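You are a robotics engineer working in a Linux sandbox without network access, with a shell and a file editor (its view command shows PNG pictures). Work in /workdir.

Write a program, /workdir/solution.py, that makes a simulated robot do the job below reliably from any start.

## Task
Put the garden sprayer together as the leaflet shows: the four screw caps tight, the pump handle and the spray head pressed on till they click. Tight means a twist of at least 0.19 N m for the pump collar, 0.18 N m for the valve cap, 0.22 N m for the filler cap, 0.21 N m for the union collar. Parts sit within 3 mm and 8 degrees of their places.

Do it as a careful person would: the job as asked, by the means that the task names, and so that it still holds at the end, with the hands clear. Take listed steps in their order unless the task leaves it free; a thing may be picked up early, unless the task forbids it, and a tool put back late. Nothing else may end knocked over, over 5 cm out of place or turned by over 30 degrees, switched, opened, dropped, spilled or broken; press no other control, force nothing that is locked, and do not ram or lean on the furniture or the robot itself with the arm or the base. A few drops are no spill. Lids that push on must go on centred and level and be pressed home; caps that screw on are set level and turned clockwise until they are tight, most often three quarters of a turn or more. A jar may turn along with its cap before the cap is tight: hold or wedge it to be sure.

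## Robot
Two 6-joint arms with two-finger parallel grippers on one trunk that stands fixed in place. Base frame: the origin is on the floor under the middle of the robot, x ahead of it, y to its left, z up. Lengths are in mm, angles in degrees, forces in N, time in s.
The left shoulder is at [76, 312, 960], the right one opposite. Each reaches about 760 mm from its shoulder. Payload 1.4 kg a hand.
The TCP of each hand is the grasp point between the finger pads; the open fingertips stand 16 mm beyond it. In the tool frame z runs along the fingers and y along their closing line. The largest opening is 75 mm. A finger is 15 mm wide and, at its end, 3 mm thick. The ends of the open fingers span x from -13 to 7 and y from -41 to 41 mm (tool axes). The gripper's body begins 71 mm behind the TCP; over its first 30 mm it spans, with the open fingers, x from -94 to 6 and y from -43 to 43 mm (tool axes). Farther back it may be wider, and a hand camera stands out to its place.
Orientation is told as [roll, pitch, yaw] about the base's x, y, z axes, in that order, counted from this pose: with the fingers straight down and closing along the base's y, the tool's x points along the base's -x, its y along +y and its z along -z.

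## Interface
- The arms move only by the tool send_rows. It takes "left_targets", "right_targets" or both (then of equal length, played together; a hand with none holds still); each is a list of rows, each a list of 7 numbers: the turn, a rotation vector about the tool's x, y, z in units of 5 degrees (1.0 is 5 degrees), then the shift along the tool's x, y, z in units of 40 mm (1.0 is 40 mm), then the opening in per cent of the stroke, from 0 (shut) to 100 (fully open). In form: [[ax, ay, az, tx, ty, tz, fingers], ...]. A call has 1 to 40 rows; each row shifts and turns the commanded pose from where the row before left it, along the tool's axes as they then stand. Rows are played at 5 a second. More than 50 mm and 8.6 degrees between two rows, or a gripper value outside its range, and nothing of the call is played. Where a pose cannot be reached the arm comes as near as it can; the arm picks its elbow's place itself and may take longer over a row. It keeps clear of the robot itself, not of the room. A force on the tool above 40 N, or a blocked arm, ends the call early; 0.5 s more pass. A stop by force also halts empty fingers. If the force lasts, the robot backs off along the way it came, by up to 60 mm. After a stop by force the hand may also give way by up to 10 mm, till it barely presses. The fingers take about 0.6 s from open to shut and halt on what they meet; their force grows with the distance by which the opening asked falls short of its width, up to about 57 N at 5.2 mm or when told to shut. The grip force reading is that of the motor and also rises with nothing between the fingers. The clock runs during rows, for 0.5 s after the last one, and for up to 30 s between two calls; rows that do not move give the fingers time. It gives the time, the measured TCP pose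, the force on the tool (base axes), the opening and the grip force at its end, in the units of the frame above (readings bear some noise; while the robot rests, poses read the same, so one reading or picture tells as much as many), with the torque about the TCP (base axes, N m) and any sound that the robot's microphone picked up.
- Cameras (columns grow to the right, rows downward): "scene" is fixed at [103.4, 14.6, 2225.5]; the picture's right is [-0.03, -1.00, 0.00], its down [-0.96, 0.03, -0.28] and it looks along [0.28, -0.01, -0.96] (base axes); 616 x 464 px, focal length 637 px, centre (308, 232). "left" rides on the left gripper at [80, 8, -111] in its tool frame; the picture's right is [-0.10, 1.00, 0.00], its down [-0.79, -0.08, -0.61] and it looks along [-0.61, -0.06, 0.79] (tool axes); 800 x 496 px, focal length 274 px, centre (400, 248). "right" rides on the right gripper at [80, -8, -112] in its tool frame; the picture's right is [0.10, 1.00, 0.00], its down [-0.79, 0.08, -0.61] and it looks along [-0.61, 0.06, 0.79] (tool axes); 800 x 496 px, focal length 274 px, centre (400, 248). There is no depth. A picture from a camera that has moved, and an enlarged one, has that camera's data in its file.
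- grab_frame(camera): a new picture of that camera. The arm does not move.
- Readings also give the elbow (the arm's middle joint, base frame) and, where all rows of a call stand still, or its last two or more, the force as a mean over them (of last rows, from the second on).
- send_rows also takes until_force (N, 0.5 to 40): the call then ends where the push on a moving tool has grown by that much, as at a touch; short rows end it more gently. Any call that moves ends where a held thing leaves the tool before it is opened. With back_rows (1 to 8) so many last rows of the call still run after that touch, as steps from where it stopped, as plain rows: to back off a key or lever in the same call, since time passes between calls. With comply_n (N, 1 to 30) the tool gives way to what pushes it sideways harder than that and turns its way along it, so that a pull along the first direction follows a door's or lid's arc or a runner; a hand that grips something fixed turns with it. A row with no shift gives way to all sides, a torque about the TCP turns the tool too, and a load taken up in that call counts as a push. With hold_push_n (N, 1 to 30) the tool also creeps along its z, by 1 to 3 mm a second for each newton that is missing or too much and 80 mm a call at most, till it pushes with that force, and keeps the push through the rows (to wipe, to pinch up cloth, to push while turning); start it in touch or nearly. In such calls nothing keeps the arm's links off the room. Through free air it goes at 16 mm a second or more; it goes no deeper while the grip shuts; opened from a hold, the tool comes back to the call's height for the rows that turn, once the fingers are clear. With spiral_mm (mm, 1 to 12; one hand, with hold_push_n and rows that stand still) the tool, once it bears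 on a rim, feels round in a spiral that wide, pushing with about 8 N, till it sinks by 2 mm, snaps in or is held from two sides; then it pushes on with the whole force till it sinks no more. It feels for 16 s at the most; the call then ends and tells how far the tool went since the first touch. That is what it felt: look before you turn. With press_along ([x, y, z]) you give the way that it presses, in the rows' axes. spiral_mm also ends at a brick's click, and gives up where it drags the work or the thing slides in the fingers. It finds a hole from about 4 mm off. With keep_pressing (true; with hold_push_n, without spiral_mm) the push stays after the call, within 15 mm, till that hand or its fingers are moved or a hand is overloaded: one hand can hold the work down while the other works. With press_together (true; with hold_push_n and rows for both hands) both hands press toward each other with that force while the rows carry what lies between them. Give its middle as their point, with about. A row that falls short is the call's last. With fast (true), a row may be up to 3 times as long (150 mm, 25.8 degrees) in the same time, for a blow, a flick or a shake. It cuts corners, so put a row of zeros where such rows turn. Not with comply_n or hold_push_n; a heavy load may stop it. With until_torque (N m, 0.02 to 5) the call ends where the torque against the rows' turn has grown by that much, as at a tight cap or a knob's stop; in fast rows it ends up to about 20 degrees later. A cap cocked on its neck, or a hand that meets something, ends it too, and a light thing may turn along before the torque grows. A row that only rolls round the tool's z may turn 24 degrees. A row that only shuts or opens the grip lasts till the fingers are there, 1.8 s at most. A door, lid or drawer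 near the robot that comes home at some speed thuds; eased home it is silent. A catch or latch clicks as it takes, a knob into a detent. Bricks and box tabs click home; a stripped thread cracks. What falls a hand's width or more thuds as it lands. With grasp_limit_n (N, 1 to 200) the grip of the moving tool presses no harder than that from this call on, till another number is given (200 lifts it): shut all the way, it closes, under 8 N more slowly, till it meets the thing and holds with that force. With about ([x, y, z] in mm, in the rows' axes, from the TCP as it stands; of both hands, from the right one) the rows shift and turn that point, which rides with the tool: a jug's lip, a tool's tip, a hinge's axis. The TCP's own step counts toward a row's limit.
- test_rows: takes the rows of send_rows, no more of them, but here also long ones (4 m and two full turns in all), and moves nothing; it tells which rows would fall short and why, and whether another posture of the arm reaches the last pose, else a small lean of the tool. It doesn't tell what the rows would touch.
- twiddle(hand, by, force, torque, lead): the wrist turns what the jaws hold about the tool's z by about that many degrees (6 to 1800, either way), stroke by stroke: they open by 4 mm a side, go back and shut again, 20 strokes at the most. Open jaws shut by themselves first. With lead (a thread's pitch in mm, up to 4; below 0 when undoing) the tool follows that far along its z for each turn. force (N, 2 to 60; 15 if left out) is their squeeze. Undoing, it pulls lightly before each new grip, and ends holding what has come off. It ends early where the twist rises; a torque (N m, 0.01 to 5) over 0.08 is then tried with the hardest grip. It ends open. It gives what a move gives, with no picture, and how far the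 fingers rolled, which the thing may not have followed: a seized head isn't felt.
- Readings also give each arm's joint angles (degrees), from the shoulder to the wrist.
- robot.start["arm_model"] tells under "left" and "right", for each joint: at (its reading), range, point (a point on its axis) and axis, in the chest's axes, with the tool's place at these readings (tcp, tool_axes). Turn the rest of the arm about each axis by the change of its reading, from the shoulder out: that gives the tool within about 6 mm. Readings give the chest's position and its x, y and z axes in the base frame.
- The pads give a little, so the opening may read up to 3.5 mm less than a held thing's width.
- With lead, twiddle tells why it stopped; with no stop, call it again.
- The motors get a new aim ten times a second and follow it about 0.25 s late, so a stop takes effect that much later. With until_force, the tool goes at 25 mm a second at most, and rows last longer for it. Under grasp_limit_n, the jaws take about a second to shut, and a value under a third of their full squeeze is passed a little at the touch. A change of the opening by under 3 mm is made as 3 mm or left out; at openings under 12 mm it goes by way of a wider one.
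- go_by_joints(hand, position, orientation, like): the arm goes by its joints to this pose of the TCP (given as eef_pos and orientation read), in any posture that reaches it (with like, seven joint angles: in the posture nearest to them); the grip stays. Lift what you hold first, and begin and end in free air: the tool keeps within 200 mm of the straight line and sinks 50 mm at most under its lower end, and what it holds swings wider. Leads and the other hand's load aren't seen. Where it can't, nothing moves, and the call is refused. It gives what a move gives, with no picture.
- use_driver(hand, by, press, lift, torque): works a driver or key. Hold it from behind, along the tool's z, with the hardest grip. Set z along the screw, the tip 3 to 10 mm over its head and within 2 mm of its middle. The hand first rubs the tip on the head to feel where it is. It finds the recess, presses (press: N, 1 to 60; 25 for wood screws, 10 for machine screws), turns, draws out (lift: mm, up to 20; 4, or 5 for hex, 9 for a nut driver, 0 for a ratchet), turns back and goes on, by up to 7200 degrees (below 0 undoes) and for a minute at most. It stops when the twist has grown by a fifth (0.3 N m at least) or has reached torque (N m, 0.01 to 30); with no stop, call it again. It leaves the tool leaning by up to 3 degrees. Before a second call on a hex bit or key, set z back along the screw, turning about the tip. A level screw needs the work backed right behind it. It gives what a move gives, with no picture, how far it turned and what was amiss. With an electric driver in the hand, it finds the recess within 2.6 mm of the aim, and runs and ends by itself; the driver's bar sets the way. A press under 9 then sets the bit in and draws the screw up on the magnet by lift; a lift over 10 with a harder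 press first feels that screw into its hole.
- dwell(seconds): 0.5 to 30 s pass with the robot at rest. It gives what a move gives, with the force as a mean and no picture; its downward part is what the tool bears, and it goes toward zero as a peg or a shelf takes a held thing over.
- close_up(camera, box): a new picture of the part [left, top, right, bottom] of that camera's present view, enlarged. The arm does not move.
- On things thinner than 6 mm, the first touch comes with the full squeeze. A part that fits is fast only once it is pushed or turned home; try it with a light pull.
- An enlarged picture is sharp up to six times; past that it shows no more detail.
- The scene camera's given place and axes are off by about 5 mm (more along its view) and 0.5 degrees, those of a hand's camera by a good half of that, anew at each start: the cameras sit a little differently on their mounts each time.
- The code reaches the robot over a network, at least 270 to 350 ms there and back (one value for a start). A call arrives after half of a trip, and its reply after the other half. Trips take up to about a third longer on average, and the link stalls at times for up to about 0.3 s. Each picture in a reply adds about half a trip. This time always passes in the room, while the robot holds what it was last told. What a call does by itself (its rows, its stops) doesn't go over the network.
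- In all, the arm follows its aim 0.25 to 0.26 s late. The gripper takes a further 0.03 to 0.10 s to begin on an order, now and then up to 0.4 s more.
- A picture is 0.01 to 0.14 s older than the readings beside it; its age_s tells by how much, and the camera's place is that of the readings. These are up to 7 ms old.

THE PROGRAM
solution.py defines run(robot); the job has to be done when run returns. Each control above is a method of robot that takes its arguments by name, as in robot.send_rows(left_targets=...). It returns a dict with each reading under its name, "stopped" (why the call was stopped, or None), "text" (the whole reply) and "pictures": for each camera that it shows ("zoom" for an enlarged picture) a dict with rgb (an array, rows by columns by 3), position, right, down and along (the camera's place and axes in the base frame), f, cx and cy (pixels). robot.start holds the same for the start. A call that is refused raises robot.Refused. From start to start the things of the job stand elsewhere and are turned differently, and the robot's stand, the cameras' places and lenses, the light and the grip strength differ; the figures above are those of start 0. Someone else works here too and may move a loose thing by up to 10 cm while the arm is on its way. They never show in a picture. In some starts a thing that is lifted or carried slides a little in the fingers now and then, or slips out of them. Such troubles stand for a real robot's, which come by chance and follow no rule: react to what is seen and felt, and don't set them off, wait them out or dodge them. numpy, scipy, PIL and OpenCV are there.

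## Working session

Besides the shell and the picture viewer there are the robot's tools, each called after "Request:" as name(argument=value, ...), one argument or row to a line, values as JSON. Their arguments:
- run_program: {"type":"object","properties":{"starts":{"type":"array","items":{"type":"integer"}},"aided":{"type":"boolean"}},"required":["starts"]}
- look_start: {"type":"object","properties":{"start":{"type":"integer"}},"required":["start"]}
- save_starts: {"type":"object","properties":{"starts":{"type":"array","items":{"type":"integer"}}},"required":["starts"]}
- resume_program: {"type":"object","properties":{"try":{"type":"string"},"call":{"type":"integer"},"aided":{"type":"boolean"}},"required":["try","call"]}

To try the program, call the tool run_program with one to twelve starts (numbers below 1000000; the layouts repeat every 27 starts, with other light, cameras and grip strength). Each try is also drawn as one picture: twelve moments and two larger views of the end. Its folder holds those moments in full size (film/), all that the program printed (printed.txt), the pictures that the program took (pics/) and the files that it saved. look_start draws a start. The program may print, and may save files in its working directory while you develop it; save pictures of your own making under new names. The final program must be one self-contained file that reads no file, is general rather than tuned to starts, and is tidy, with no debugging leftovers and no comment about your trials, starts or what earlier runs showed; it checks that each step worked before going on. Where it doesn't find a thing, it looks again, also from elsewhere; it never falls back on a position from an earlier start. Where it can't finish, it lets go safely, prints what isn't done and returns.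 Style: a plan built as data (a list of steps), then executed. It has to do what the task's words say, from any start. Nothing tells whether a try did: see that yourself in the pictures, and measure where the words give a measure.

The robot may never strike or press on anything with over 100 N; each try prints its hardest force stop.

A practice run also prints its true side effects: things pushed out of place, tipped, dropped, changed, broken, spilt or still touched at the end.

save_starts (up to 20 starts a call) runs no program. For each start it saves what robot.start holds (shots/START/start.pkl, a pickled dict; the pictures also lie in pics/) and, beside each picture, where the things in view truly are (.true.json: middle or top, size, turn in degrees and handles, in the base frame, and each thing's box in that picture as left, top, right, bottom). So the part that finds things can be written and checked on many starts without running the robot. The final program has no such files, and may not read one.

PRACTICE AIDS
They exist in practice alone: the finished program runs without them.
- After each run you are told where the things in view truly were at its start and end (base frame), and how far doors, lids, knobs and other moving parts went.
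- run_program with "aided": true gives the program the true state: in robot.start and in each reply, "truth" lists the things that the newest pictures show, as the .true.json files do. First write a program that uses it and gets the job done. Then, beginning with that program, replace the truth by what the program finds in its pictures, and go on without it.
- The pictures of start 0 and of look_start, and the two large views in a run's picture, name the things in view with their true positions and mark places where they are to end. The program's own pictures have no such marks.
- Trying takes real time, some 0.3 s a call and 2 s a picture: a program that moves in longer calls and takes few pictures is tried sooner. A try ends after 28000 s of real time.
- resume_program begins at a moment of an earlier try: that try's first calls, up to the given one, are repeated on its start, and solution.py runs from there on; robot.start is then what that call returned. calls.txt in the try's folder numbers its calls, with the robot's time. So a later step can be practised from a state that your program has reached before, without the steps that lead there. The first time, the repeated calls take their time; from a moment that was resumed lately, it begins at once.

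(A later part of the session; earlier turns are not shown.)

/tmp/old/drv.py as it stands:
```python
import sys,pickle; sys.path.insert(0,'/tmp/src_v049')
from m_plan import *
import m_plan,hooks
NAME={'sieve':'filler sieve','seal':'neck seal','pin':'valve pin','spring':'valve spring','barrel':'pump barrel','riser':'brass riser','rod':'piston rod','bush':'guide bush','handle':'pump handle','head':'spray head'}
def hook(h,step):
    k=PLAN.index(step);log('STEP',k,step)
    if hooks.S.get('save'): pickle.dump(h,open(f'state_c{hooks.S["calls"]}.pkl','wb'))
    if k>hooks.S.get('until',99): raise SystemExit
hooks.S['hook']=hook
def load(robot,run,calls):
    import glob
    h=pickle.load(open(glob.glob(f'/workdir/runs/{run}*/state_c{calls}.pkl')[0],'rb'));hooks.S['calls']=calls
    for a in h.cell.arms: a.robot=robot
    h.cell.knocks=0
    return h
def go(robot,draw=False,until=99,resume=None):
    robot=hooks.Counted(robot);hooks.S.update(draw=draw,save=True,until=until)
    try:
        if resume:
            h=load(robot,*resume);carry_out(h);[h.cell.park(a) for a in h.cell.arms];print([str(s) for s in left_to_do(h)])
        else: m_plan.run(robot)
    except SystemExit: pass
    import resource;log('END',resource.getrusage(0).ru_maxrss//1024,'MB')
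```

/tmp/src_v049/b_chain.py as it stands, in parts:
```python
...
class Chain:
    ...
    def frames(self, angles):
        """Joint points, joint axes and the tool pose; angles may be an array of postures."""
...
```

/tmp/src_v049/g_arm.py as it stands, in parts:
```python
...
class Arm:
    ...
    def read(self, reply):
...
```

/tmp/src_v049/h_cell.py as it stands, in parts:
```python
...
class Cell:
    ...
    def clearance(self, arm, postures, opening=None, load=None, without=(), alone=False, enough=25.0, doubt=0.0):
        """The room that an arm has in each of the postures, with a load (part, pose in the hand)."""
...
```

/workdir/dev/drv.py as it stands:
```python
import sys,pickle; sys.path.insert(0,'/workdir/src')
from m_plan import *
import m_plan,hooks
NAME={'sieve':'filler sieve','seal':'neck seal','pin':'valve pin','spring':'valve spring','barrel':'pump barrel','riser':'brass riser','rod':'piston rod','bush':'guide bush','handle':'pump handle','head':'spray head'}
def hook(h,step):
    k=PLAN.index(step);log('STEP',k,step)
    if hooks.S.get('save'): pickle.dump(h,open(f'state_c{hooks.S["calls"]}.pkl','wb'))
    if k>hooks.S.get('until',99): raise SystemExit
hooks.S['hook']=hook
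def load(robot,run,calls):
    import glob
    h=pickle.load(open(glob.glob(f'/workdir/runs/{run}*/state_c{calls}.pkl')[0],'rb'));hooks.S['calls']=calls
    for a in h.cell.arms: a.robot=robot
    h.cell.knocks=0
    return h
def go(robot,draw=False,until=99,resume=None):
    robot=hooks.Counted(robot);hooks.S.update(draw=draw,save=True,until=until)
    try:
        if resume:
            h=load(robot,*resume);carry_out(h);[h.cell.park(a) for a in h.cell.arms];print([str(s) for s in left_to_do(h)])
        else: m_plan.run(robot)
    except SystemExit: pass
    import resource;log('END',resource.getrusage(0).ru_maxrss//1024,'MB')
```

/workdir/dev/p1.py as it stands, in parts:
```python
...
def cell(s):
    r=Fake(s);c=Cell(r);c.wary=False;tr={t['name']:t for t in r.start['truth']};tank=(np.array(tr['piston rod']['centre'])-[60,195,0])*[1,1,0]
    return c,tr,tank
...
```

```bash
cd /workdir; sed -n '/c838\]/,/c860\]/p' runs/052_start3/log.txt | grep TEXT | cut -c1-260; sed -n '839,853p' runs/052_start3/calls.txt | cut -c1-200; cat > dev/g3.py <<'E'
import sys,pickle,glob,time,os; sys.path.insert(0,'/workdir/dev')
from drv import *
os.chdir('/tmp')
for r,c in (('052_start3',855),('052_start23',224)):
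    h=pickle.load(open(f'/workdir/runs/{r}/state_c{c}.pkl','rb'));a=h.cell.arms[0]
    print(a.angles,a.aim,a.joint_readings,a.told[:3,3],a.force,a.moment,'\n',a.chain.frames(a.angles)[0].round(),a.chain.base, h.cell.clearance(a,a.angles))
E
python dev/g3.py; ls runs/052_start3/film runs/052_start23/film
```

```text
[1629 265 c843]   TEXT left hand out of reach, approached as far as the arm can: row 34 (row 34: the arm would meet the robot's body; short by 12.0 mm and 2.0 degrees)
[1630 265 c845]   TEXT left hand out of reach, approached as far as the arm can: row 1 (row 1: the arm would meet the robot's body; short by 3.0 mm and 0.0 degrees)
[1631 265 c847]   TEXT left hand out of reach, approached as far as the arm can: row 1 (row 1: the arm would meet the robot's body; short by 5.0 mm and 1.0 degrees)
[1634 266 c849]   TEXT left hand out of reach, approached as far as the arm can: row 1 (row 1: the arm would meet the robot's body; short by 4.0 mm and 1.0 degrees)
[1637 266 c851]   TEXT left hand out of reach, approached as far as the arm can: row 1 (row 1: the arm would meet the robot's body; short by 5.0 mm and 1.0 degrees)
[1639 267 c853]   TEXT left hand out of reach, approached as far as the arm can: row 1 (row 1: the arm would meet the robot's body; short by 6.0 mm and 1.0 degrees)
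[1646 268 c857]   TEXT left hand out of reach, approached as far as the arm can: row 1 (row 1: the arm would meet the robot's body; short by 4.0 mm and 1.0 degrees)
[1649 269 c859]   TEXT left hand out of reach, approached as far as the arm can: row 1 (row 1: the arm would meet the robot's body; short by 4.0 mm and 1.0 degrees)
[1652 269 c861]   TEXT left hand out of reach, approached as far as the arm can: row 1 (row 1: the arm would meet the robot's body; short by 10.0 mm and 2.0 degrees)
[1658 270 c865]   TEXT left hand out of reach, approached as far as the arm can: row 1 (row 1: the arm would meet the robot's body; short by 7.0 mm and 1.0 degrees)
[1661 271 c867]   TEXT left hand out of reach, approached as far as the arm can: row 1 (row 1: the arm would meet the robot's body; short by 4.0 mm and 1.0 degrees)
[1664 272 c869]   TEXT left hand out of reach, approached as far as the arm can: row 1 (row 1: the arm would meet the robot's body; short by 4.0 mm and 1.0 degrees)
[1670 273 c873]   TEXT left hand out of reach, approached as far as the arm can: row 1 (row 1: the arm would meet the robot's body; short by 6.0 mm and 1.0 degrees)
[1672 273 c875]   TEXT left hand out of reach, approached as far as the arm can: row 1 (row 1: the arm would meet the robot's body; short by 7.0 mm and 1.0 degrees)
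[1676 274 c877]   TEXT left hand out of reach, approached as far as the arm can: row 1 (row 1: the arm would meet the robot's body; short by 9.0 mm and 2.0 degrees)
[1685 276 c882]   TEXT left hand out of reach, approached as far as the arm can: row 1 (row 1: the arm would meet the robot's body; short by 4.0 mm and 1.0 degrees)
[1686 276 c884]   TEXT left hand out of reach, approached as far as the arm can: row 1 (row 1: the arm would meet the robot's body; short by 5.0 mm and 1.0 degrees)
[1687 276 c886]   TEXT left hand out of reach, approached as far as the arm can: row 1 (row 1: the arm would meet the robot's body; short by 4.0 mm and 1.0 degrees)
[1696 278 c890]   TEXT left hand out of reach, approached as far as the arm can: row 1 (row 1: the arm would meet the robot's body; short by 3.0 mm and 1.0 degrees)
[1697 278 c892]   TEXT left hand out of reach, approached as far as the arm can: row 1 (row 1: the arm would meet the robot's body; short by 4.0 mm and 1.0 degrees)
[1698 278 c894]   TEXT left hand out of reach, approached as far as the arm can: row 1 (row 1: the arm would meet the robot's body; short by 5.0 mm and 1.0 degrees)
[1705 280 c898]   TEXT left hand out of reach, approached as far as the arm can: row 1 (row 1: the arm would meet the robot's body; short by 4.0 mm and 1.0 degrees)
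[1706 280 c900]   TEXT left hand out of reach, approached as far as the arm can: row 1 (row 1: the arm would meet the robot's body; short by 4.0 mm and 1.0 degrees)
[1707 280 c902]   TEXT left hand out of reach, approached as far as the arm can: row 1 (row 1: the arm would meet the robot's body; short by 3.0 mm and 1.0 degrees)
[1718 282 c906]   TEXT left hand out of reach, approached as far as the arm can: row 1 (row 1: the arm would meet the robot's body; short by 4.0 mm and 1.0 degrees)
[1719 282 c908]   TEXT left hand out of reach, approached as far as the arm can: row 1 (row 1: the arm would meet the robot's body; short by 5.0 mm and 1.0 degrees)
[1720 282 c910]   TEXT left hand out of reach, approached as far as the arm can: row 1 (row 1: the arm would meet the robot's body; short by 4.0 mm and 1.0 degrees)
[1731 285 c914]   TEXT left hand out of reach, approached as far as the arm can: row 1 (row 1: the arm would meet the robot's body; short by 4.0 mm and 1.0 degrees)
[1732 285 c916]   TEXT left hand out of reach, approached as far as the arm can: row 1 (row 1: the arm would meet the robot's body; short by 4.0 mm and 1.0 degrees)
[1733 285 c918]   TEXT left hand out of reach, approached as far as the arm can: row 1 (row 1: the arm would meet the robot's body; short by 4.0 mm and 1.0 degrees)
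[1742 287 c922]   TEXT left hand out of reach, approached as far as the arm can: row 2 (row 2: the arm would meet the robot's body; short by 6.0 mm and 0.0 degrees)
[1742 287 c924]   TEXT left hand out of reach, approached as far as the arm can: row 1 (row 1: the arm would meet the robot's body; short by 4.0 mm and 1.0 degrees)
[1744 287 c926]   TEXT left hand out of reach, approached as far as the arm can: row 1 (row 1: the arm would meet the robot's body; short by 4.0 mm and 1.0 degrees)
[1752 289 c930]   TEXT left hand out of reach, approached as far as the arm can: row 1 (row 1: the arm would meet the robot's body; short by 4.0 mm and 1.0 degrees)
[1753 289 c932]   TEXT left hand out of reach, approached as far as the arm can: row 1 (row 1: the arm would meet the robot's body; short by 4.0 mm and 1.0 degrees)
[1754 289 c934]   TEXT left hand out of reach, approached as far as the arm can: row 1 (row 1: the arm would meet the robot's body; short by 5.0 mm and 1.0 degrees)
[1762 291 c938]   TEXT left hand out of reach, approached as far as the arm can: row 1 (row 1: the arm would meet the robot's body; short by 4.0 mm and 1.0 degrees)
[1763 291 c940]   TEXT left hand out of reach, approached as far as the arm can: row 1 (row 1: the arm would meet the robot's body; short by 5.0 mm and 1.0 degrees)
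[1764 291 c942]   TEXT left hand out of reach, approached as far as the arm can: row 1 (row 1: the arm would meet the robot's body; short by 4.0 mm and 1.0 degrees)
[1773 293 c946]   TEXT left hand out of reach, approached as far as the arm can: row 1 (row 1: the arm would meet the robot's body; short by 3.0 mm and 1.0 degrees)
[1774 293 c948]   TEXT left hand out of reach, approached as far as the arm can: row 1 (row 1: the arm would meet the robot's body; short by 4.0 mm and 1.0 degrees)
[1775 293 c950]   TEXT left hand out of reach, approached as far as the arm can: row 1 (row 1: the arm would meet the robot's body; short by 4.0 mm and 1.0 degrees)
[1780 294 c954]   TEXT left hand out of reach, approached as far as the arm can: row 2 (row 2: the arm would meet the robot's body; short by 7.0 mm and 1.0 degrees)
[1782 294 c956]   TEXT left hand out of reach, approached as far as the arm can: row 2 (row 2: the arm would meet the robot's body; short by 7.0 mm and 1.0 degrees)
[1783 294 c958]   TEXT left hand out of reach, approached as far as the arm can: row 2 (row 2: the arm would meet the robot's body; short by 7.0 mm and 1.0 degrees)
[1787 294 c962]   TEXT left hand out of reach, approached as far as the arm can: row 2 (row 2: the arm would meet the robot's body; short by 7.0 mm and 1.0 degrees)
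[1788 294 c964]   TEXT left hand out of reach, approached as far as the arm can: row 1 (row 1: the arm would meet the robot's body; short by 3.0 mm and 1.0 degrees)
[1789 294 c966]   TEXT left hand out of reach, approached as far as the arm can: row 2 (row 2: the arm would meet the robot's body; short by 8.0 mm and 1.0 degrees)
[1795 295 c970]   TEXT left hand out of reach, approached as far as the arm can: row 2 (row 2: the arm would meet the robot's body; short by 7.0 mm and 1.0 degrees)
[1796 295 c972]   TEXT left hand out of reach, approached as far as the arm can: row 2 (row 2: the arm would meet the robot's body; short by 8.0 mm and 1.0 degrees)
[1798 295 c974]   TEXT left hand out of reach, approached as far as the arm can: row 2 (row 2: the arm would meet the robot's body; short by 7.0 mm and 1.0 degrees)
[1803 296 c978]   TEXT left hand out of reach, approached as far as the arm can: row 2 (row 2: the arm would meet the robot's body; short by 7.0 mm and 1.0 degrees)
[1805 296 c980]   TEXT left hand out of reach, approached as far as the arm can: row 2 (row 2: the arm would meet the robot's body; short by 8.0 mm and 1.0 degrees)
[1806 296 c982]   TEXT left hand out of reach, approached as far as the arm can: row 2 (row 2: the arm would meet the robot's body; short by 7.0 mm and 1.0 degrees)
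[1812 296 c986]   TEXT left hand out of reach, approached as far as the arm can: row 2 (row 2: the arm would meet the robot's body; short by 7.0 mm and 1.0 degrees)
[1813 296 c988]   TEXT left hand out of reach, approached as far as the arm can: row 2 (row 2: the arm would meet the robot's body; short by 8.0 mm and 1.0 degrees)
[1814 297 c990]   TEXT left hand out of reach, approached as far as the arm can: row 2 (row 2: the arm would meet the robot's body; short by 9.0 mm and 1.0 degrees)
[1819 297 c994]   TEXT left hand out of reach, approached as far as the arm can: row 2 (row 2: the arm would meet the robot's body; short by 7.0 mm and 1.0 degrees)
[1820 297 c996]   TEXT left hand out of reach, approached as far as the arm can: row 2 (row 2: the arm would meet the robot's body; short by 7.0 mm and 1.0 degrees)
[1822 297 c998]   TEXT left hand out of reach, approached as far as the arm can: row 2 (row 2: the arm would meet the robot's body; short by 8.0 mm and 1.0 degrees)
[1827 298 c1002]   TEXT left hand out of reach, approached as far as the arm can: row 2 (row 2: the arm would meet the robot's body; short by 7.0 mm and 1.0 degrees)
[1829 298 c1004]   TEXT left hand out of reach, approached as far as the arm can: row 2 (row 2: the arm would meet the robot's body; short by 8.0 mm and 1.0 degrees)
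[1830 298 c1006]   TEXT left hand out of reach, approached as far as the arm can: row 2 (row 2: the arm would meet the robot's body; short by 7.0 mm and 1.0 degrees)
[1835 299 c1010]   TEXT left hand out of reach, approached as far as the arm can: row 2 (row 2: the arm would meet the robot's body; short by 7.0 mm and 1.0 degrees)
[1836 299 c1012]   TEXT left hand out of reach, approached as far as the arm can: row 2 (row 2: the arm would meet the robot's body; short by 7.0 mm and 1.0 degrees)
[1837 299 c1014]   TEXT left hand out of reach, approached as far as the arm can: row 1 (row 1: the arm would meet the robot's body; short by 3.0 mm and 1.0 degrees)
[1842 299 c1018]   TEXT left hand out of reach, approached as far as the arm can: row 2 (row 2: the arm would meet the robot's body; short by 8.0 mm and 1.0 degrees)
[1843 299 c1020]   TEXT left hand out of reach, approached as far as the arm can: row 2 (row 2: the arm would meet the robot's body; short by 6.0 mm and 1.0 degrees)
[1844 299 c1022]   TEXT left hand out of reach, approached as far as the arm can: row 2 (row 2: the arm would meet the robot's body; short by 7.0 mm and 1.0 degrees)
[1861 303 c1026]   TEXT left hand out of reach, approached as far as the arm can: row 2 (row 2: the arm would meet the robot's body; short by 7.0 mm and 1.0 degrees)
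[1862 303 c1028]   TEXT left hand out of reach, approached as far as the arm can: row 2 (row 2: the arm would meet the robot's body; short by 7.0 mm and 1.0 degrees)
[1864 303 c1030]   TEXT left hand out of reach, approached as far as the arm can: row 2 (row 2: the arm would meet the robot's body; short by 8.0 mm and 1.0 degrees)
[1878 306 c1034]   TEXT left hand out of reach, approached as far as the arm can: row 2 (row 2: the arm would meet the robot's body; short by 8.0 mm and 1.0 degrees)
[1879 306 c1036]   TEXT left hand out of reach, approached as far as the arm can: row 2 (row 2: the arm would meet the robot's body; short by 7.0 mm and 1.0 degrees)
[1880 306 c1038]   TEXT left hand out of reach, approached as far as the arm can: row 2 (row 2: the arm would meet the robot's body; short by 7.0 mm and 1.0 degrees)
[1891 309 c1042]   TEXT left hand out of reach, approached as far as the arm can: row 2 (row 2: the arm would meet the robot's body; short by 7.0 mm and 1.0 degrees)
[1892 309 c1044]   TEXT left hand out of reach, approached as far as the arm can: row 2 (row 2: the arm would meet the robot's body; short by 7.0 mm and 1.0 degrees)
[1894 309 c1046]   TEXT left hand out of reach, approached as far as the arm can: row 2 (row 2: the arm would meet the robot's body; short by 8.0 mm and 1.0 degrees)
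[1904 312 c1050]   TEXT left hand out of reach, approached as far as the arm can: row 2 (row 2: the arm would meet the robot's body; short by 7.0 mm and 1.0 degrees)
[1906 312 c1052]   TEXT left hand out of reach, approached as far as the arm can: row 2 (row 2: the arm would meet the robot's body; short by 8.0 mm and 1.0 degrees)
[1907 312 c1054]   TEXT left hand out of reach, approached as far as the arm can: row 2 (row 2: the arm would meet the robot's body; short by 7.0 mm and 1.0 degrees)
[1920 316 c1058]   TEXT left hand out of reach, approached as far as the arm can: row 2 (row 2: the arm would meet the robot's body; short by 8.0 mm and 1.0 degrees)
[1922 316 c1060]   TEXT left hand out of reach, approached as far as the arm can: row 2 (row 2: the arm would meet the robot's body; short by 8.0 mm and 1.0 degrees)
[1923 316 c1062]   TEXT left hand out of reach, approached as far as the arm can: row 2 (row 2: the arm would meet the robot's body; short by 7.0 mm and 1.0 degrees)
[1933 319 c1066]   TEXT left hand out of reach, approached as far as the arm can: row 2 (row 2: the arm would meet the robot's body; short by 7.0 mm and 1.0 degrees)
[1934 319 c1068]   TEXT left hand out of reach, approached as far as the arm can: row 2 (row 2: the arm would meet the robot's body; short by 8.0 mm and 1.0 degrees)
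[1936 319 c1070]   TEXT left hand out of reach, approached as far as the arm can: row 2 (row 2: the arm would meet the robot's body; short by 8.0 mm and 1.0 degrees)
[1950 322 c1074]   TEXT left hand out of reach, approached as far as the arm can: row 2 (row 2: the arm would meet the robot's body; short by 7.0 mm and 1.0 degrees)
[1951 322 c1076]   TEXT left hand out of reach, approached as far as the arm can: row 2 (row 2: the arm would meet the robot's body; short by 8.0 mm and 1.0 degrees)
[1952 322 c1078]   TEXT left hand out of reach, approached as far as the arm can: row 2 (row 2: the arm would meet the robot's body; short by 7.0 mm and 1.0 degrees)
[1965 326 c1082]   TEXT left hand out of reach, approached as far as the arm can: row 2 (row 2: the arm would meet the robot's body; short by 7.0 mm and 1.0 degrees)
[1967 326 c1084]   TEXT left hand out of reach, approached as far as the arm can: row 2 (row 2: the arm would meet the robot's body; short by 8.0 mm and 1.0 degrees)
[1968 326 c1086]   TEXT left hand out of reach, approached as far as the arm can: row 2 (row 2: the arm would meet the robot's body; short by 7.0 mm and 1.0 degrees)
[1980 329 c1090]   TEXT left hand out of reach, approached as far as the arm can: row 2 (row 2: the arm would meet the robot's body; short by 8.0 mm and 1.0 degrees)
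[1981 329 c1092]   TEXT left hand out of reach, approached as far as the arm can: row 2 (row 2: the arm would meet the robot's body; short by 7.0 mm and 1.0 degrees)
[1983 329 c1094]   TEXT left hand out of reach, approached as far as the arm can: row 2 (row 2: the arm would meet the robot's body; short by 7.0 mm and 1.0 degrees)
[1987 329 c1098]   TEXT left hand out of reach, approached as far as the arm can: row 2 (row 2: the arm would meet the robot's body; short by 8.0 mm and 1.0 degrees)
[1988 329 c1100]   TEXT left hand out of reach, approached as far as the arm can: row 2 (row 2: the arm would meet the robot's body; short by 8.0 mm and 1.0 degrees)
[1989 329 c1102]   TEXT left hand out of reach, approached as far as the arm can: row 2 (row 2: the arm would meet the robot's body; short by 7.0 mm and 1.0 degrees)
839 1707.5 s close_up
840 1718.2 s send_rows
841 1727.0 s send_rows
842 1735.8 s send_rows
843 1743.4 s send_rows
844 1744.4 s go_by_joints
845 1745.5 s send_rows
846 1746.5 s go_by_joints
847 1747.5 s send_rows
848 1748.6 s go_by_joints
849 1750.5 s send_rows
850 1751.5 s go_by_joints
851 1752.8 s send_rows
852 1753.8 s go_by_joints
853 1755.2 s send_rows
[-109.75  -17.39   62.16   86.66    1.52  -18.13] [-109.87  -17.34   62.18   86.65    1.45  -18.18] [109.8, -17.4, 0.0, 75.9, 73.0, 91.4, 18.1] [ -41.2   48.  1200.3] [ 1.4 -0.3  0.4] [-0.01  0.01  0.  ] 
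 [[  60.  300.  960.]
 [  53.  282.  960.]
 [  80.  356. 1212.]
 [  20.  188. 1391.]
 [   1.  136. 1342.]
 [   1.  136. 1342.]] [ 60.1 300.3 960.1] [25.]
[-15.1   43.48  66.31  72.96 -17.93 -30.2 ] [-14.94  43.83  66.42  72.29 -17.49 -29.67] [15.0, 43.5, 0.0, 80.1, 59.2, 72.0, 30.2] [418.1 129.1 842.4] [-5.1 -2.9 12.7] [-0.15 -0.18 -0.05] 
 [[  60.  300.  960.]
 [  79.  295.  960.]
 [ 255.  247. 1152.]
 [ 484.  186. 1066.]
 [ 481.  186.  992.]
 [ 481.  186.  992.]] [ 60.1 299.9 960. ] [5.17]
runs/052_start23/film:
00_0s.png
01_53s.png
02_88s.png
03_196s.png
04_323s.png
05_466s.png
06_748s.png
07_976s.png
08_1207s.png
09_1497s.png
10_1749s.png
11_2127s.png

runs/052_start3/film:
00_0s.png
01_55s.png
02_90s.png
03_191s.png
04_306s.png
05_475s.png
06_667s.png
07_919s.png
08_1140s.png
09_1410s.png
10_1649s.png
11_1998s.png
```

```bash
cd /workdir; python - <<'E'
import cv2,glob,re,numpy as np
L=open('runs/052_start23/log.txt').read()
n=[int(m) for m in re.findall(r'c22[34]\]\s+pic (\d+)',L)];print(n)
ims=[cv2.resize(cv2.imread('runs/052_start23/dbg/%03d.jpg'%k),(560,347)) for k in n[:2]]
f=[cv2.resize(cv2.imread(x),(560,420)) for x in ('runs/052_start23/film/05_466s.png','runs/052_start3/film/11_1998s.png')]
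cv2.imwrite('/tmp/a.jpg',np.vstack([np.hstack(ims),np.hstack(f)]),[1,88])
E
sed -n '216,226p' runs/052_start23/calls.txt
```

```text
[69, 70]
216 526.1 s send_rows
217 527.2 s go_by_joints
218 538.6 s send_rows
219 539.8 s go_by_joints
220 542.3 s send_rows
221 543.4 s go_by_joints
222 545.3 s send_rows
223 545.7 s grab_frame
224 546.4 s grab_frame
225 559.5 s go_by_joints
226 561.4 s send_rows
```

View /tmp/a.jpg

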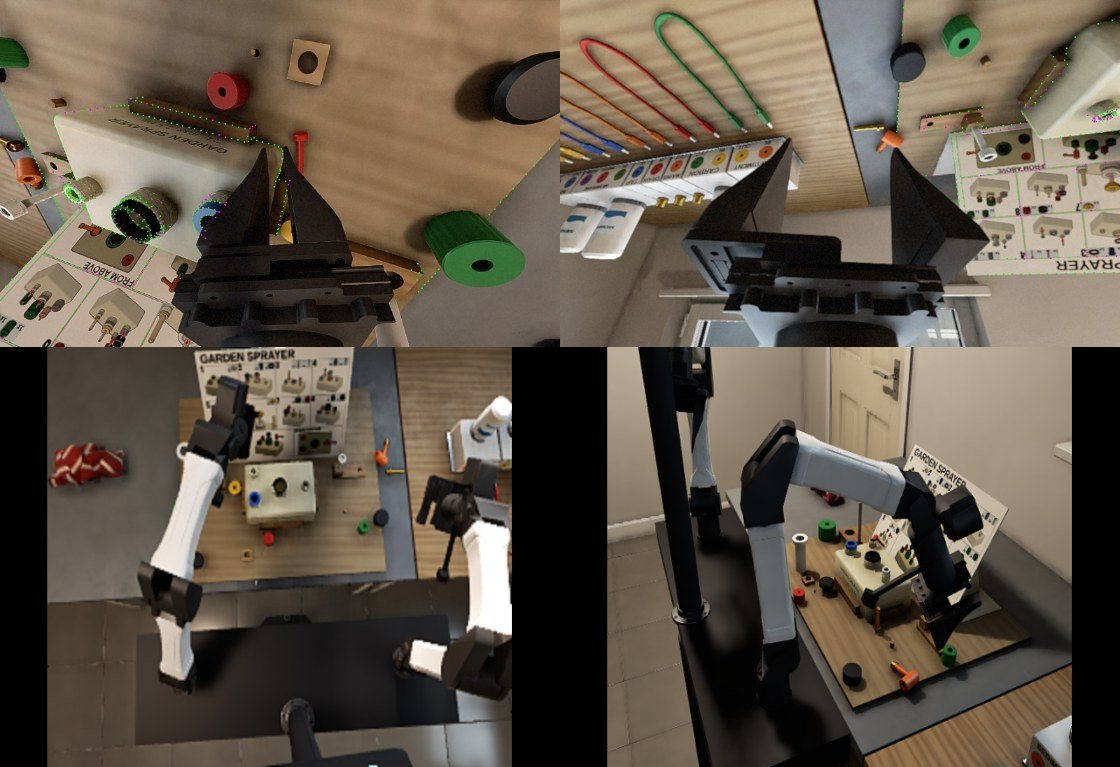

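```bash
cd /workdir; ls; wc -l src/*; cat src/g_arm.py
```

```text
dev
mont.py
pics
runs
shots
solution.py
src
start0
      0 src/__pycache__
     92 src/a_geom.py
     90 src/b_chain.py
    213 src/c_solids.py
    299 src/d_fit.py
     95 src/e_calib.py
    235 src/f_shapes.py
    343 src/g_arm.py
    347 src/h_cell.py
     16 src/head.txt
     34 src/hooks.py
    420 src/i_find.py
    248 src/j_grasp.py
    226 src/k_skill.py
    342 src/l_steps.py
     85 src/m_plan.py
   3085 total
from f_shapes import *
from hooks import log, draw, S  #D

# --------------------------------------------------------------------------------------
# One arm: its readings, its rows and its camera
# --------------------------------------------------------------------------------------


class Trouble(Exception):
    """A step did not go as it should."""


class Impasse(Trouble):
    """A trouble that trying the step again would not mend."""


def camera_pose(picture):
    axes = np.column_stack([picture["right"], picture["down"], picture["along"]])
    return pose(picture["position"], Rotation.from_matrix(axes).as_matrix())


class Arm:
    """Poses given to an arm and told by it are true ones, in the bench's frame.

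    Friction keeps each motor short of its aim by a band, on the side that it came from, the
    load adds a lag, and the link trails the motor by the gear's play. The arm keeps track of
    all three, and aims beyond the posture that is wanted.
    """

    BANDS = np.array([0.04, 0.11, 0.09, 0.66, 0.51, 0.50])
    BANDS_PER_LEAN = np.array([0, 0.0043, 0, 0, 0, 0])
    PLAY = np.array([0.12, 0.06, 0.02, 0.01, 0.075, 0.045])
    # Degrees for each N m by which the motors yield, and by which the links bend beyond them.
    GIVE = np.array([0.11, 0.105, 0.145, 4.65, 4.65, 4.65])
    FLEX = np.array([0.04, 0.045, 0.07, 0.24, 0.24, 0.1])
    MOST_GIVE = 19.0

    def __init__(self, robot, side, bench):
        self.robot, self.side = robot, side
        start = robot.start
        self.chain = Chain(start["arm_model"][side], np.array(start["chest position"], float))
        self.read(start)
        self.angles = self.motors
        self.first_picture = start["pictures"][side]
        self.mount = inv(self.told) @ camera_pose(self.first_picture)
        self.calibration = Calibration(self.chain, self.mount, bench)
        self.aim, self.lag, self.unsure = self.angles.copy(), np.zeros(6), 9.0
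        self.asked, self.adrift = STROKE, True
        self.load, self.in_hand, self.grasp, self.least_opening, self.way_out = None, np.eye(4), None, 0.0, None
        self.nudge = np.eye(4)

    def read(self, reply):
        def mine(name):
            return np.array(reply[f"{self.side}_{name}"], float)
        turn = Rotation.from_euler("xyz", mine("orientation"), degrees=True).as_matrix()
        self.told = pose(mine("eef_pos"), turn @ TOOL_DOWN)
        self.motors = self.chain.angles(self.told)
        self.opening = float(mine("gripper_width"))
        self.joint_readings = mine("joint angles").tolist()
        self.force, self.moment = mine("contact_force"), mine("moment")
        self.sound = str(reply.get("heard", ""))

    # ---- where it is

    def tools(self, angles):
        return self.nudge @ self.calibration.camera(angles) @ inv(self.mount)

    @property
    def tool(self):
        return self.tools(self.angles)

    @property
    def camera(self):
        return self.tool @ self.mount

    def postures(self, tools):
        """Angles for an array of tool poses, and how far each is from the arm's limits."""
        flanges = inv(self.nudge) @ np.asarray(tools) @ self.mount @ inv(self.calibration.mount())
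        return self.calibration.postures(flanges)

    def posture(self, tool):
        return self.postures(tool[None])[0][0]

    def trail(self, origin):
        """Lets the links follow the motors from where they were."""
        self.angles = np.clip(origin, self.motors - self.PLAY, self.motors + self.PLAY)
        if self.load:
            self.load.pose = self.tool @ self.in_hand

    def locate(self, camera):
        """Takes the camera's pose as seen, for the moves near the present posture."""
        self.nudge = camera @ inv(self.calibration.camera(self.angles))
        if self.load:
            self.load.pose = self.tool @ self.in_hand

    def take(self, part, grasp):
        """Takes note of a part that the fingers have shut on, and so have centred or squashed."""
        self.load, self.grasp, self.in_hand, part.state = part, grasp, inv(self.tool) @ part.pose, "held"
        self.in_hand[1, 3] -= apply(self.in_hand, grasp.point)[1]
        opening = min(self.opening, 0.5 * grasp.width) if part.soft else self.opening
        self.least_opening = opening - min(0.5 * opening, 8.0)
        if part.soft:
            line = self.in_hand[1, :3]
            part.solids[0].place = pose(rotation=np.eye(3) - (1 - (opening + 0.5) / grasp.width) * np.outer(line, line))

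    def unload(self):
        self.load.solids[0].place = np.eye(4)
        self.load.lose()
        self.load = None

    def hold(self, place):
        """Takes the load's pose as seen."""
        self.load.pose, self.in_hand = place, inv(self.tool) @ place

    def link_balls(self, angles):
        """Balls that fill the links, for an array of postures."""
        joints = self.chain.frames(angles + self.calibration.values[:6])[0]
        joints = apply(self.calibration.stand(), joints)
        balls = [np.concatenate([joints[:, link] + share * (joints[:, link + 1] - joints[:, link]),
                                 np.full((len(joints), 1), radius)], 1)
                 for link, shares, radius in ((1, (0.3, 0.55, 0.8), 55), (2, np.linspace(0, 1, 7), 46), (3, (0.5,), 42))
                 for share in shares]
        return np.stack(balls, 1)

    def balls(self, angles, opening, doubt=0.0):
        """Balls that fill the hand and the links, for an array of postures."""
        hand, tools = hand_balls(opening), self.tools(angles)
        hand[:, 3] += doubt * np.clip(-hand[:, 2], 0, 100)
        centres = hand[:, :3] @ np.swapaxes(tools[:, :3, :3], 1, 2) + tools[:, None, :3, 3]
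        hands = np.concatenate([centres, np.broadcast_to(hand[:, 3:], centres.shape[:2] + (1,))], 2)
        return np.concatenate([hands, self.link_balls(angles)], 1)

    def blinds(self, angles=None, opening=None):
        """The hand and the links, as things that hide others."""
        angles = self.angles if angles is None else angles
        links = self.link_balls(angles[None])[0, :, :3]
        tubes = [Lathe([(0, -35), (38, -35), (38, length + 35), (0, length + 35)], axis_pose(a, b - a))
                 for a, b in ((links[0], links[3]), (links[3], links[9]), (links[9], links[10]))
                 for length in [np.linalg.norm(b - a)]]
        solids = hand_solids(self.opening if opening is None else opening)
        return [Thing("hand", solids, self.tools(angles), crisp=False), Thing("links", tubes, crisp=False)]

    # ---- moving

    def bands(self, angles):
        return self.BANDS + self.BANDS_PER_LEAN * max(angles[1], 0)

    def aims(self, postures, openings):
        """Aims that take the joints through the postures, with the fingers' openings.

        Also tells in which sense each joint moves last, and from where.
        """
        aims, widths, now, sense, origin = [self.aim], [], self.angles, np.zeros(6), self.angles
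        for wanted, opening in zip(postures, openings):
            aim = aims[-1]
            if wanted is not None:
                moved = np.abs(wanted - now) > 0.02 + 0.15 * self.BANDS
                origin = np.where(moved & (np.sign(wanted - now) != sense), now, origin)
                sense, now = np.where(moved, np.sign(wanted - now), sense), np.where(moved, wanted, now)
                aim = now + self.lag + (self.bands(now) + self.PLAY) * sense
            distance, turn = gap(*self.chain.tool(np.array([aims[-1], aim])))
            count = 1 + int(max(distance / 42, turn / 7.5))
            aims += list(np.linspace(aims[-1], aim, count + 1)[1:])
            widths += [opening] * count
        return np.array(aims), widths, sense, origin

    def play(self, postures, openings=None, touching=False, **options):
        """Moves through the postures; None holds still. Tells why it was stopped, if it was."""
        openings = [self.asked] * len(postures) if openings is None else openings
        aims, widths, sense, origin = self.aims(postures, openings)
        tools = self.chain.tool(aims)
        steps = np.linalg.inv(tools[:-1]) @ tools[1:]
        rows = np.column_stack([np.degrees(rotvec(steps[:, :3, :3])) / 5, steps[:, :3, 3] / 40,
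                                100 * np.clip(np.array(widths) / STROKE, 0, 1)]).round(7)
        before = self.told
        for first in range(0, len(rows), 40):
            reply = self.robot.send_rows(**{self.side + "_targets": rows[first:first + 40].tolist()}, **options)
            self.read(reply)
            if self.load and ("snap" in self.sound or "click" in self.sound):
                self.load.clicked = True
            halted = reply["stopped"] or ("out of reach" in reply["text"] and "out of reach")
            if halted:
                if self.load:
                    self.read(self.robot.dwell(seconds=1.0))
                break
        self.trail(origin)
        self.aim, self.asked = aims[-1], widths[-1]
        if halted:
            self.aim, self.adrift = self.motors + self.lag, True
        elif not touching and sense.any():
            self.learn_lag(sense, gap(before, self.told)[0])
        if self.load and self.opening < self.least_opening:
            name = self.load.name
            self.unload()
            raise Trouble(f"the {name} has slipped out of the fingers")
        return halted

    def learn_lag(self, sense, distance):
        """Each move ends with some scatter, so the lag is averaged over those at one place.

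        A stop resets the robot's commanded pose; the next free move shows where that lies.
        """
        behind, bands = self.aim - self.motors - self.lag, self.bands(self.motors)
        surplus = behind - np.where(sense, bands * sense, np.clip(behind, -bands, bands))
        if self.adrift or np.abs(surplus).max() > 1.5:
            self.aim, self.adrift = self.aim - surplus, True
            return
        self.unsure += 0.03 + (distance / 60) ** 2 + 4 * (np.abs(surplus).max() > 0.8)
        gain = self.unsure / (self.unsure + 1)
        self.lag, self.unsure = np.clip(self.lag + gain * surplus, -1.2, 1.2), gain

    def resync(self):
        """Sets the robot's commanded pose anew, to where the arm is."""
        turn = Rotation.from_matrix(self.told[:3, :3] @ TOOL_DOWN).as_euler("xyz", degrees=True)
        aim = self.motors
        try:
            self.read(self.robot.go_by_joints(hand=self.side, position=self.told[:3, 3].tolist(),
                                              orientation=turn.tolist(), like=self.joint_readings))
        except self.robot.Refused as refusal:
            log("resync refused", refusal)  #D
            return
        self.aim, self.lag, self.unsure, self.adrift = aim, np.zeros(6), 9.0, False

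    def line(self, tool, pace, start=None):
        """Postures along the straight line to a tool pose, pace mm apart at the most."""
        start = self.tool if start is None else start
        distance, turn = gap(start, tool)
        count = 1 + int(max(distance / pace, turn / min(6.0, pace / 2)))
        postures, slack = self.postures([blend(start, tool, (i + 1) / count) for i in range(count)])
        if slack.min() < -0.5:
            raise Trouble(f"the {self.side} arm can't reach that far")
        return list(postures)

    def slide(self, tool, pace=10.0, **options):
        return self.play(self.line(tool, pace) + [None], **options)

    def approach(self, tool, run_up, point=None, within=0.8, tries=4):
        """Comes to a pose by a run-up, again and again till a point of it is near enough.

        The joints' friction is then alike each time, and the same when the move goes on.
        """
        point = tool[:3, 3] if point is None else point
        for _ in range(tries):
            start = shifted(tool, run_up)
            self.play(self.line(start, 7.0) + self.line(tool, 3.5, start) + [None])
            miss = apply(self.tool @ inv(tool), point) - point
            log("   approach", miss, gap(self.tool, tool)[1], self.aim - self.motors)  #D
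            if np.linalg.norm(miss * [1, 1, 0.5]) < within:
                return

    def upright_at(self, spot, height):
        """The tool pose that puts the held part upright over a spot, with its foot at a height."""
        foot = self.load.pose[:3, 3]
        return shifted(turned(self.tool, swing(self.load.axis, UP), foot), [*spot[:2], height] - foot)

    def hover(self, spot, height):
        self.approach(self.upright_at(spot, height), 9 * UP, spot + UP * height, 0.7)

    def wiggle(self, tool, radius):
        """Moves round a pose in a spiral, and back to it."""
        turns = np.linspace(0, 4 * np.pi, 25)
        radii = radius * np.interp(turns, [0, 2 * np.pi, 3.6 * np.pi, 4 * np.pi], [0.3, 0.8, 1, 0])
        tools = [shifted(tool, [r * np.cos(a), r * np.sin(a), 0]) for r, a in zip(radii, turns)]
        self.play(list(self.postures(tools)[0]) + [None], touching=True)

    def swing_round(self, start, spot, first, last, pitch=0.0):
        """Postures that turn the tool clockwise round a spot, from one angle to another."""
        angles = np.linspace(first, last, 2 + int(abs(last - first) / 6))
        return list(self.postures([shifted(turned(start, -np.radians(a) * UP, spot), -UP * pitch * a / 360)
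                                   for a in angles[1:]])[0])

    def twist(self, spot):
        """The torque, in N m, that the hand meets against a clockwise turn round a spot."""
        return self.moment[2] + np.cross(self.tool[:3, 3] - spot, self.force)[2] / 1000

    def levers(self, point):
        """The joints' torques for each unit of force at a point of the hand, and of torque."""
        points, axes, told = self.chain.frames(self.motors)
        return np.hstack([np.cross(axes, apply(told @ inv(self.tool), point) - points) / 1000, axes])

    def torques(self):
        return self.levers(self.tool[:3, 3]) @ [*self.force, *self.moment]

    def press(self, most, lowest):
        """Pushes the held part down ever harder, till it clicks or is at the lowest height, and eases off."""
        start, steer, part = self.tool, np.zeros(6), self.load
        for force in np.arange(2, most + 1):
            if self.bear(start, steer, force, 0.3):
                return
            if part.clicked or part.pose[2, 3] < lowest or np.abs(self.aim - self.motors).max() > self.MOST_GIVE:
                break
        for force in min(force, self.force[2]) * np.array([0.65, 0.35, 0.1, 0]):
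            if self.bear(start, steer, max(force, 0), 0.0):
                return

    def bear(self, start, steer, force, sink):
        """Loads the joints for a force straight down, and steers against lean and sideways push."""
        tool = pose([*start[:2, 3] + steer[:2], min(self.tool[2, 3], start[2, 3]) - sink], rot(steer[3:]) @ start[:3, :3])
        torques = force * self.levers(self.load.pose[:3, 3])[:, 2]
        halted = self.play([self.posture(tool) - (self.GIVE + self.FLEX) * torques, None], touching=True)
        strained = self.motors + self.lag - self.GIVE * self.torques()
        if np.abs(self.aim - strained).max() > 12:
            log("AIM LOST", self.aim - strained)  #D
            self.aim, self.adrift, halted = strained, True, "the robot has set its commanded pose anew"
        self.angles = self.motors + self.FLEX * self.torques()
        self.load.pose = self.tool @ self.in_hand
        steer[:2] += 0.15 * (self.force[:2] - np.clip(self.force[:2], -1.5, 1.5))
        steer[3:] += 0.4 * twist_between(self.tool, start)[3:]
        log("  bear", force, self.load.pose[:3, 3], np.degrees(swing(self.load.axis, UP))[:2], self.force, self.aim - self.motors, self.load.clicked)  #D
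        return halted or np.linalg.norm((self.tool - start)[:2, 3]) > 8

    def grip(self, opening, **options):
        return self.play([None] * 2, [opening] * 2, **options)

    # ---- looking

    def picture(self, frame):
        """A picture that is taken with the arm at rest."""
        for _ in range(4):
            reply = self.robot.close_up(camera=self.side, box=frame) if frame else self.robot.grab_frame(camera=self.side)
            picture = reply["pictures"]["zoom" if frame else self.side]
            if gap(camera_pose(picture), self.told @ self.calibration.given_mount)[0] < 2.4:
                break
            log("  unsteady", gap(camera_pose(picture), self.told @ self.calibration.given_mount))  #D
            self.read(self.robot.dwell(seconds=0.5))
            self.trail(self.angles)
        return picture

    def frame(self, point, field):
        whole = View(self.first_picture, self.camera)
        middle, depth = whole.project(point)
        size = whole.size * np.clip(field * whole.f / depth / whole.size[1], 1 / 6, 1)
        corner = np.clip(middle - size / 2, 0, whole.size - size)
        return [int(v) for v in (*corner, *(corner + size))]

    def look(self, point=None, field=None, others=()):
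        """A view: the whole picture, or one that shows field mm (its height) round a point."""
        picture = self.picture(None if point is None else self.frame(point, field))
        view = View(picture, self.camera, self.blinds() + list(others))
        for blind in view.blinds:
            eye = apply(inv(blind.pose), view.eye[None])
            blind.solids = [solid for solid in blind.solids if solid.distance(eye)[0] > 15]
        return viewwc: src/__pycache__: Is a directory
```

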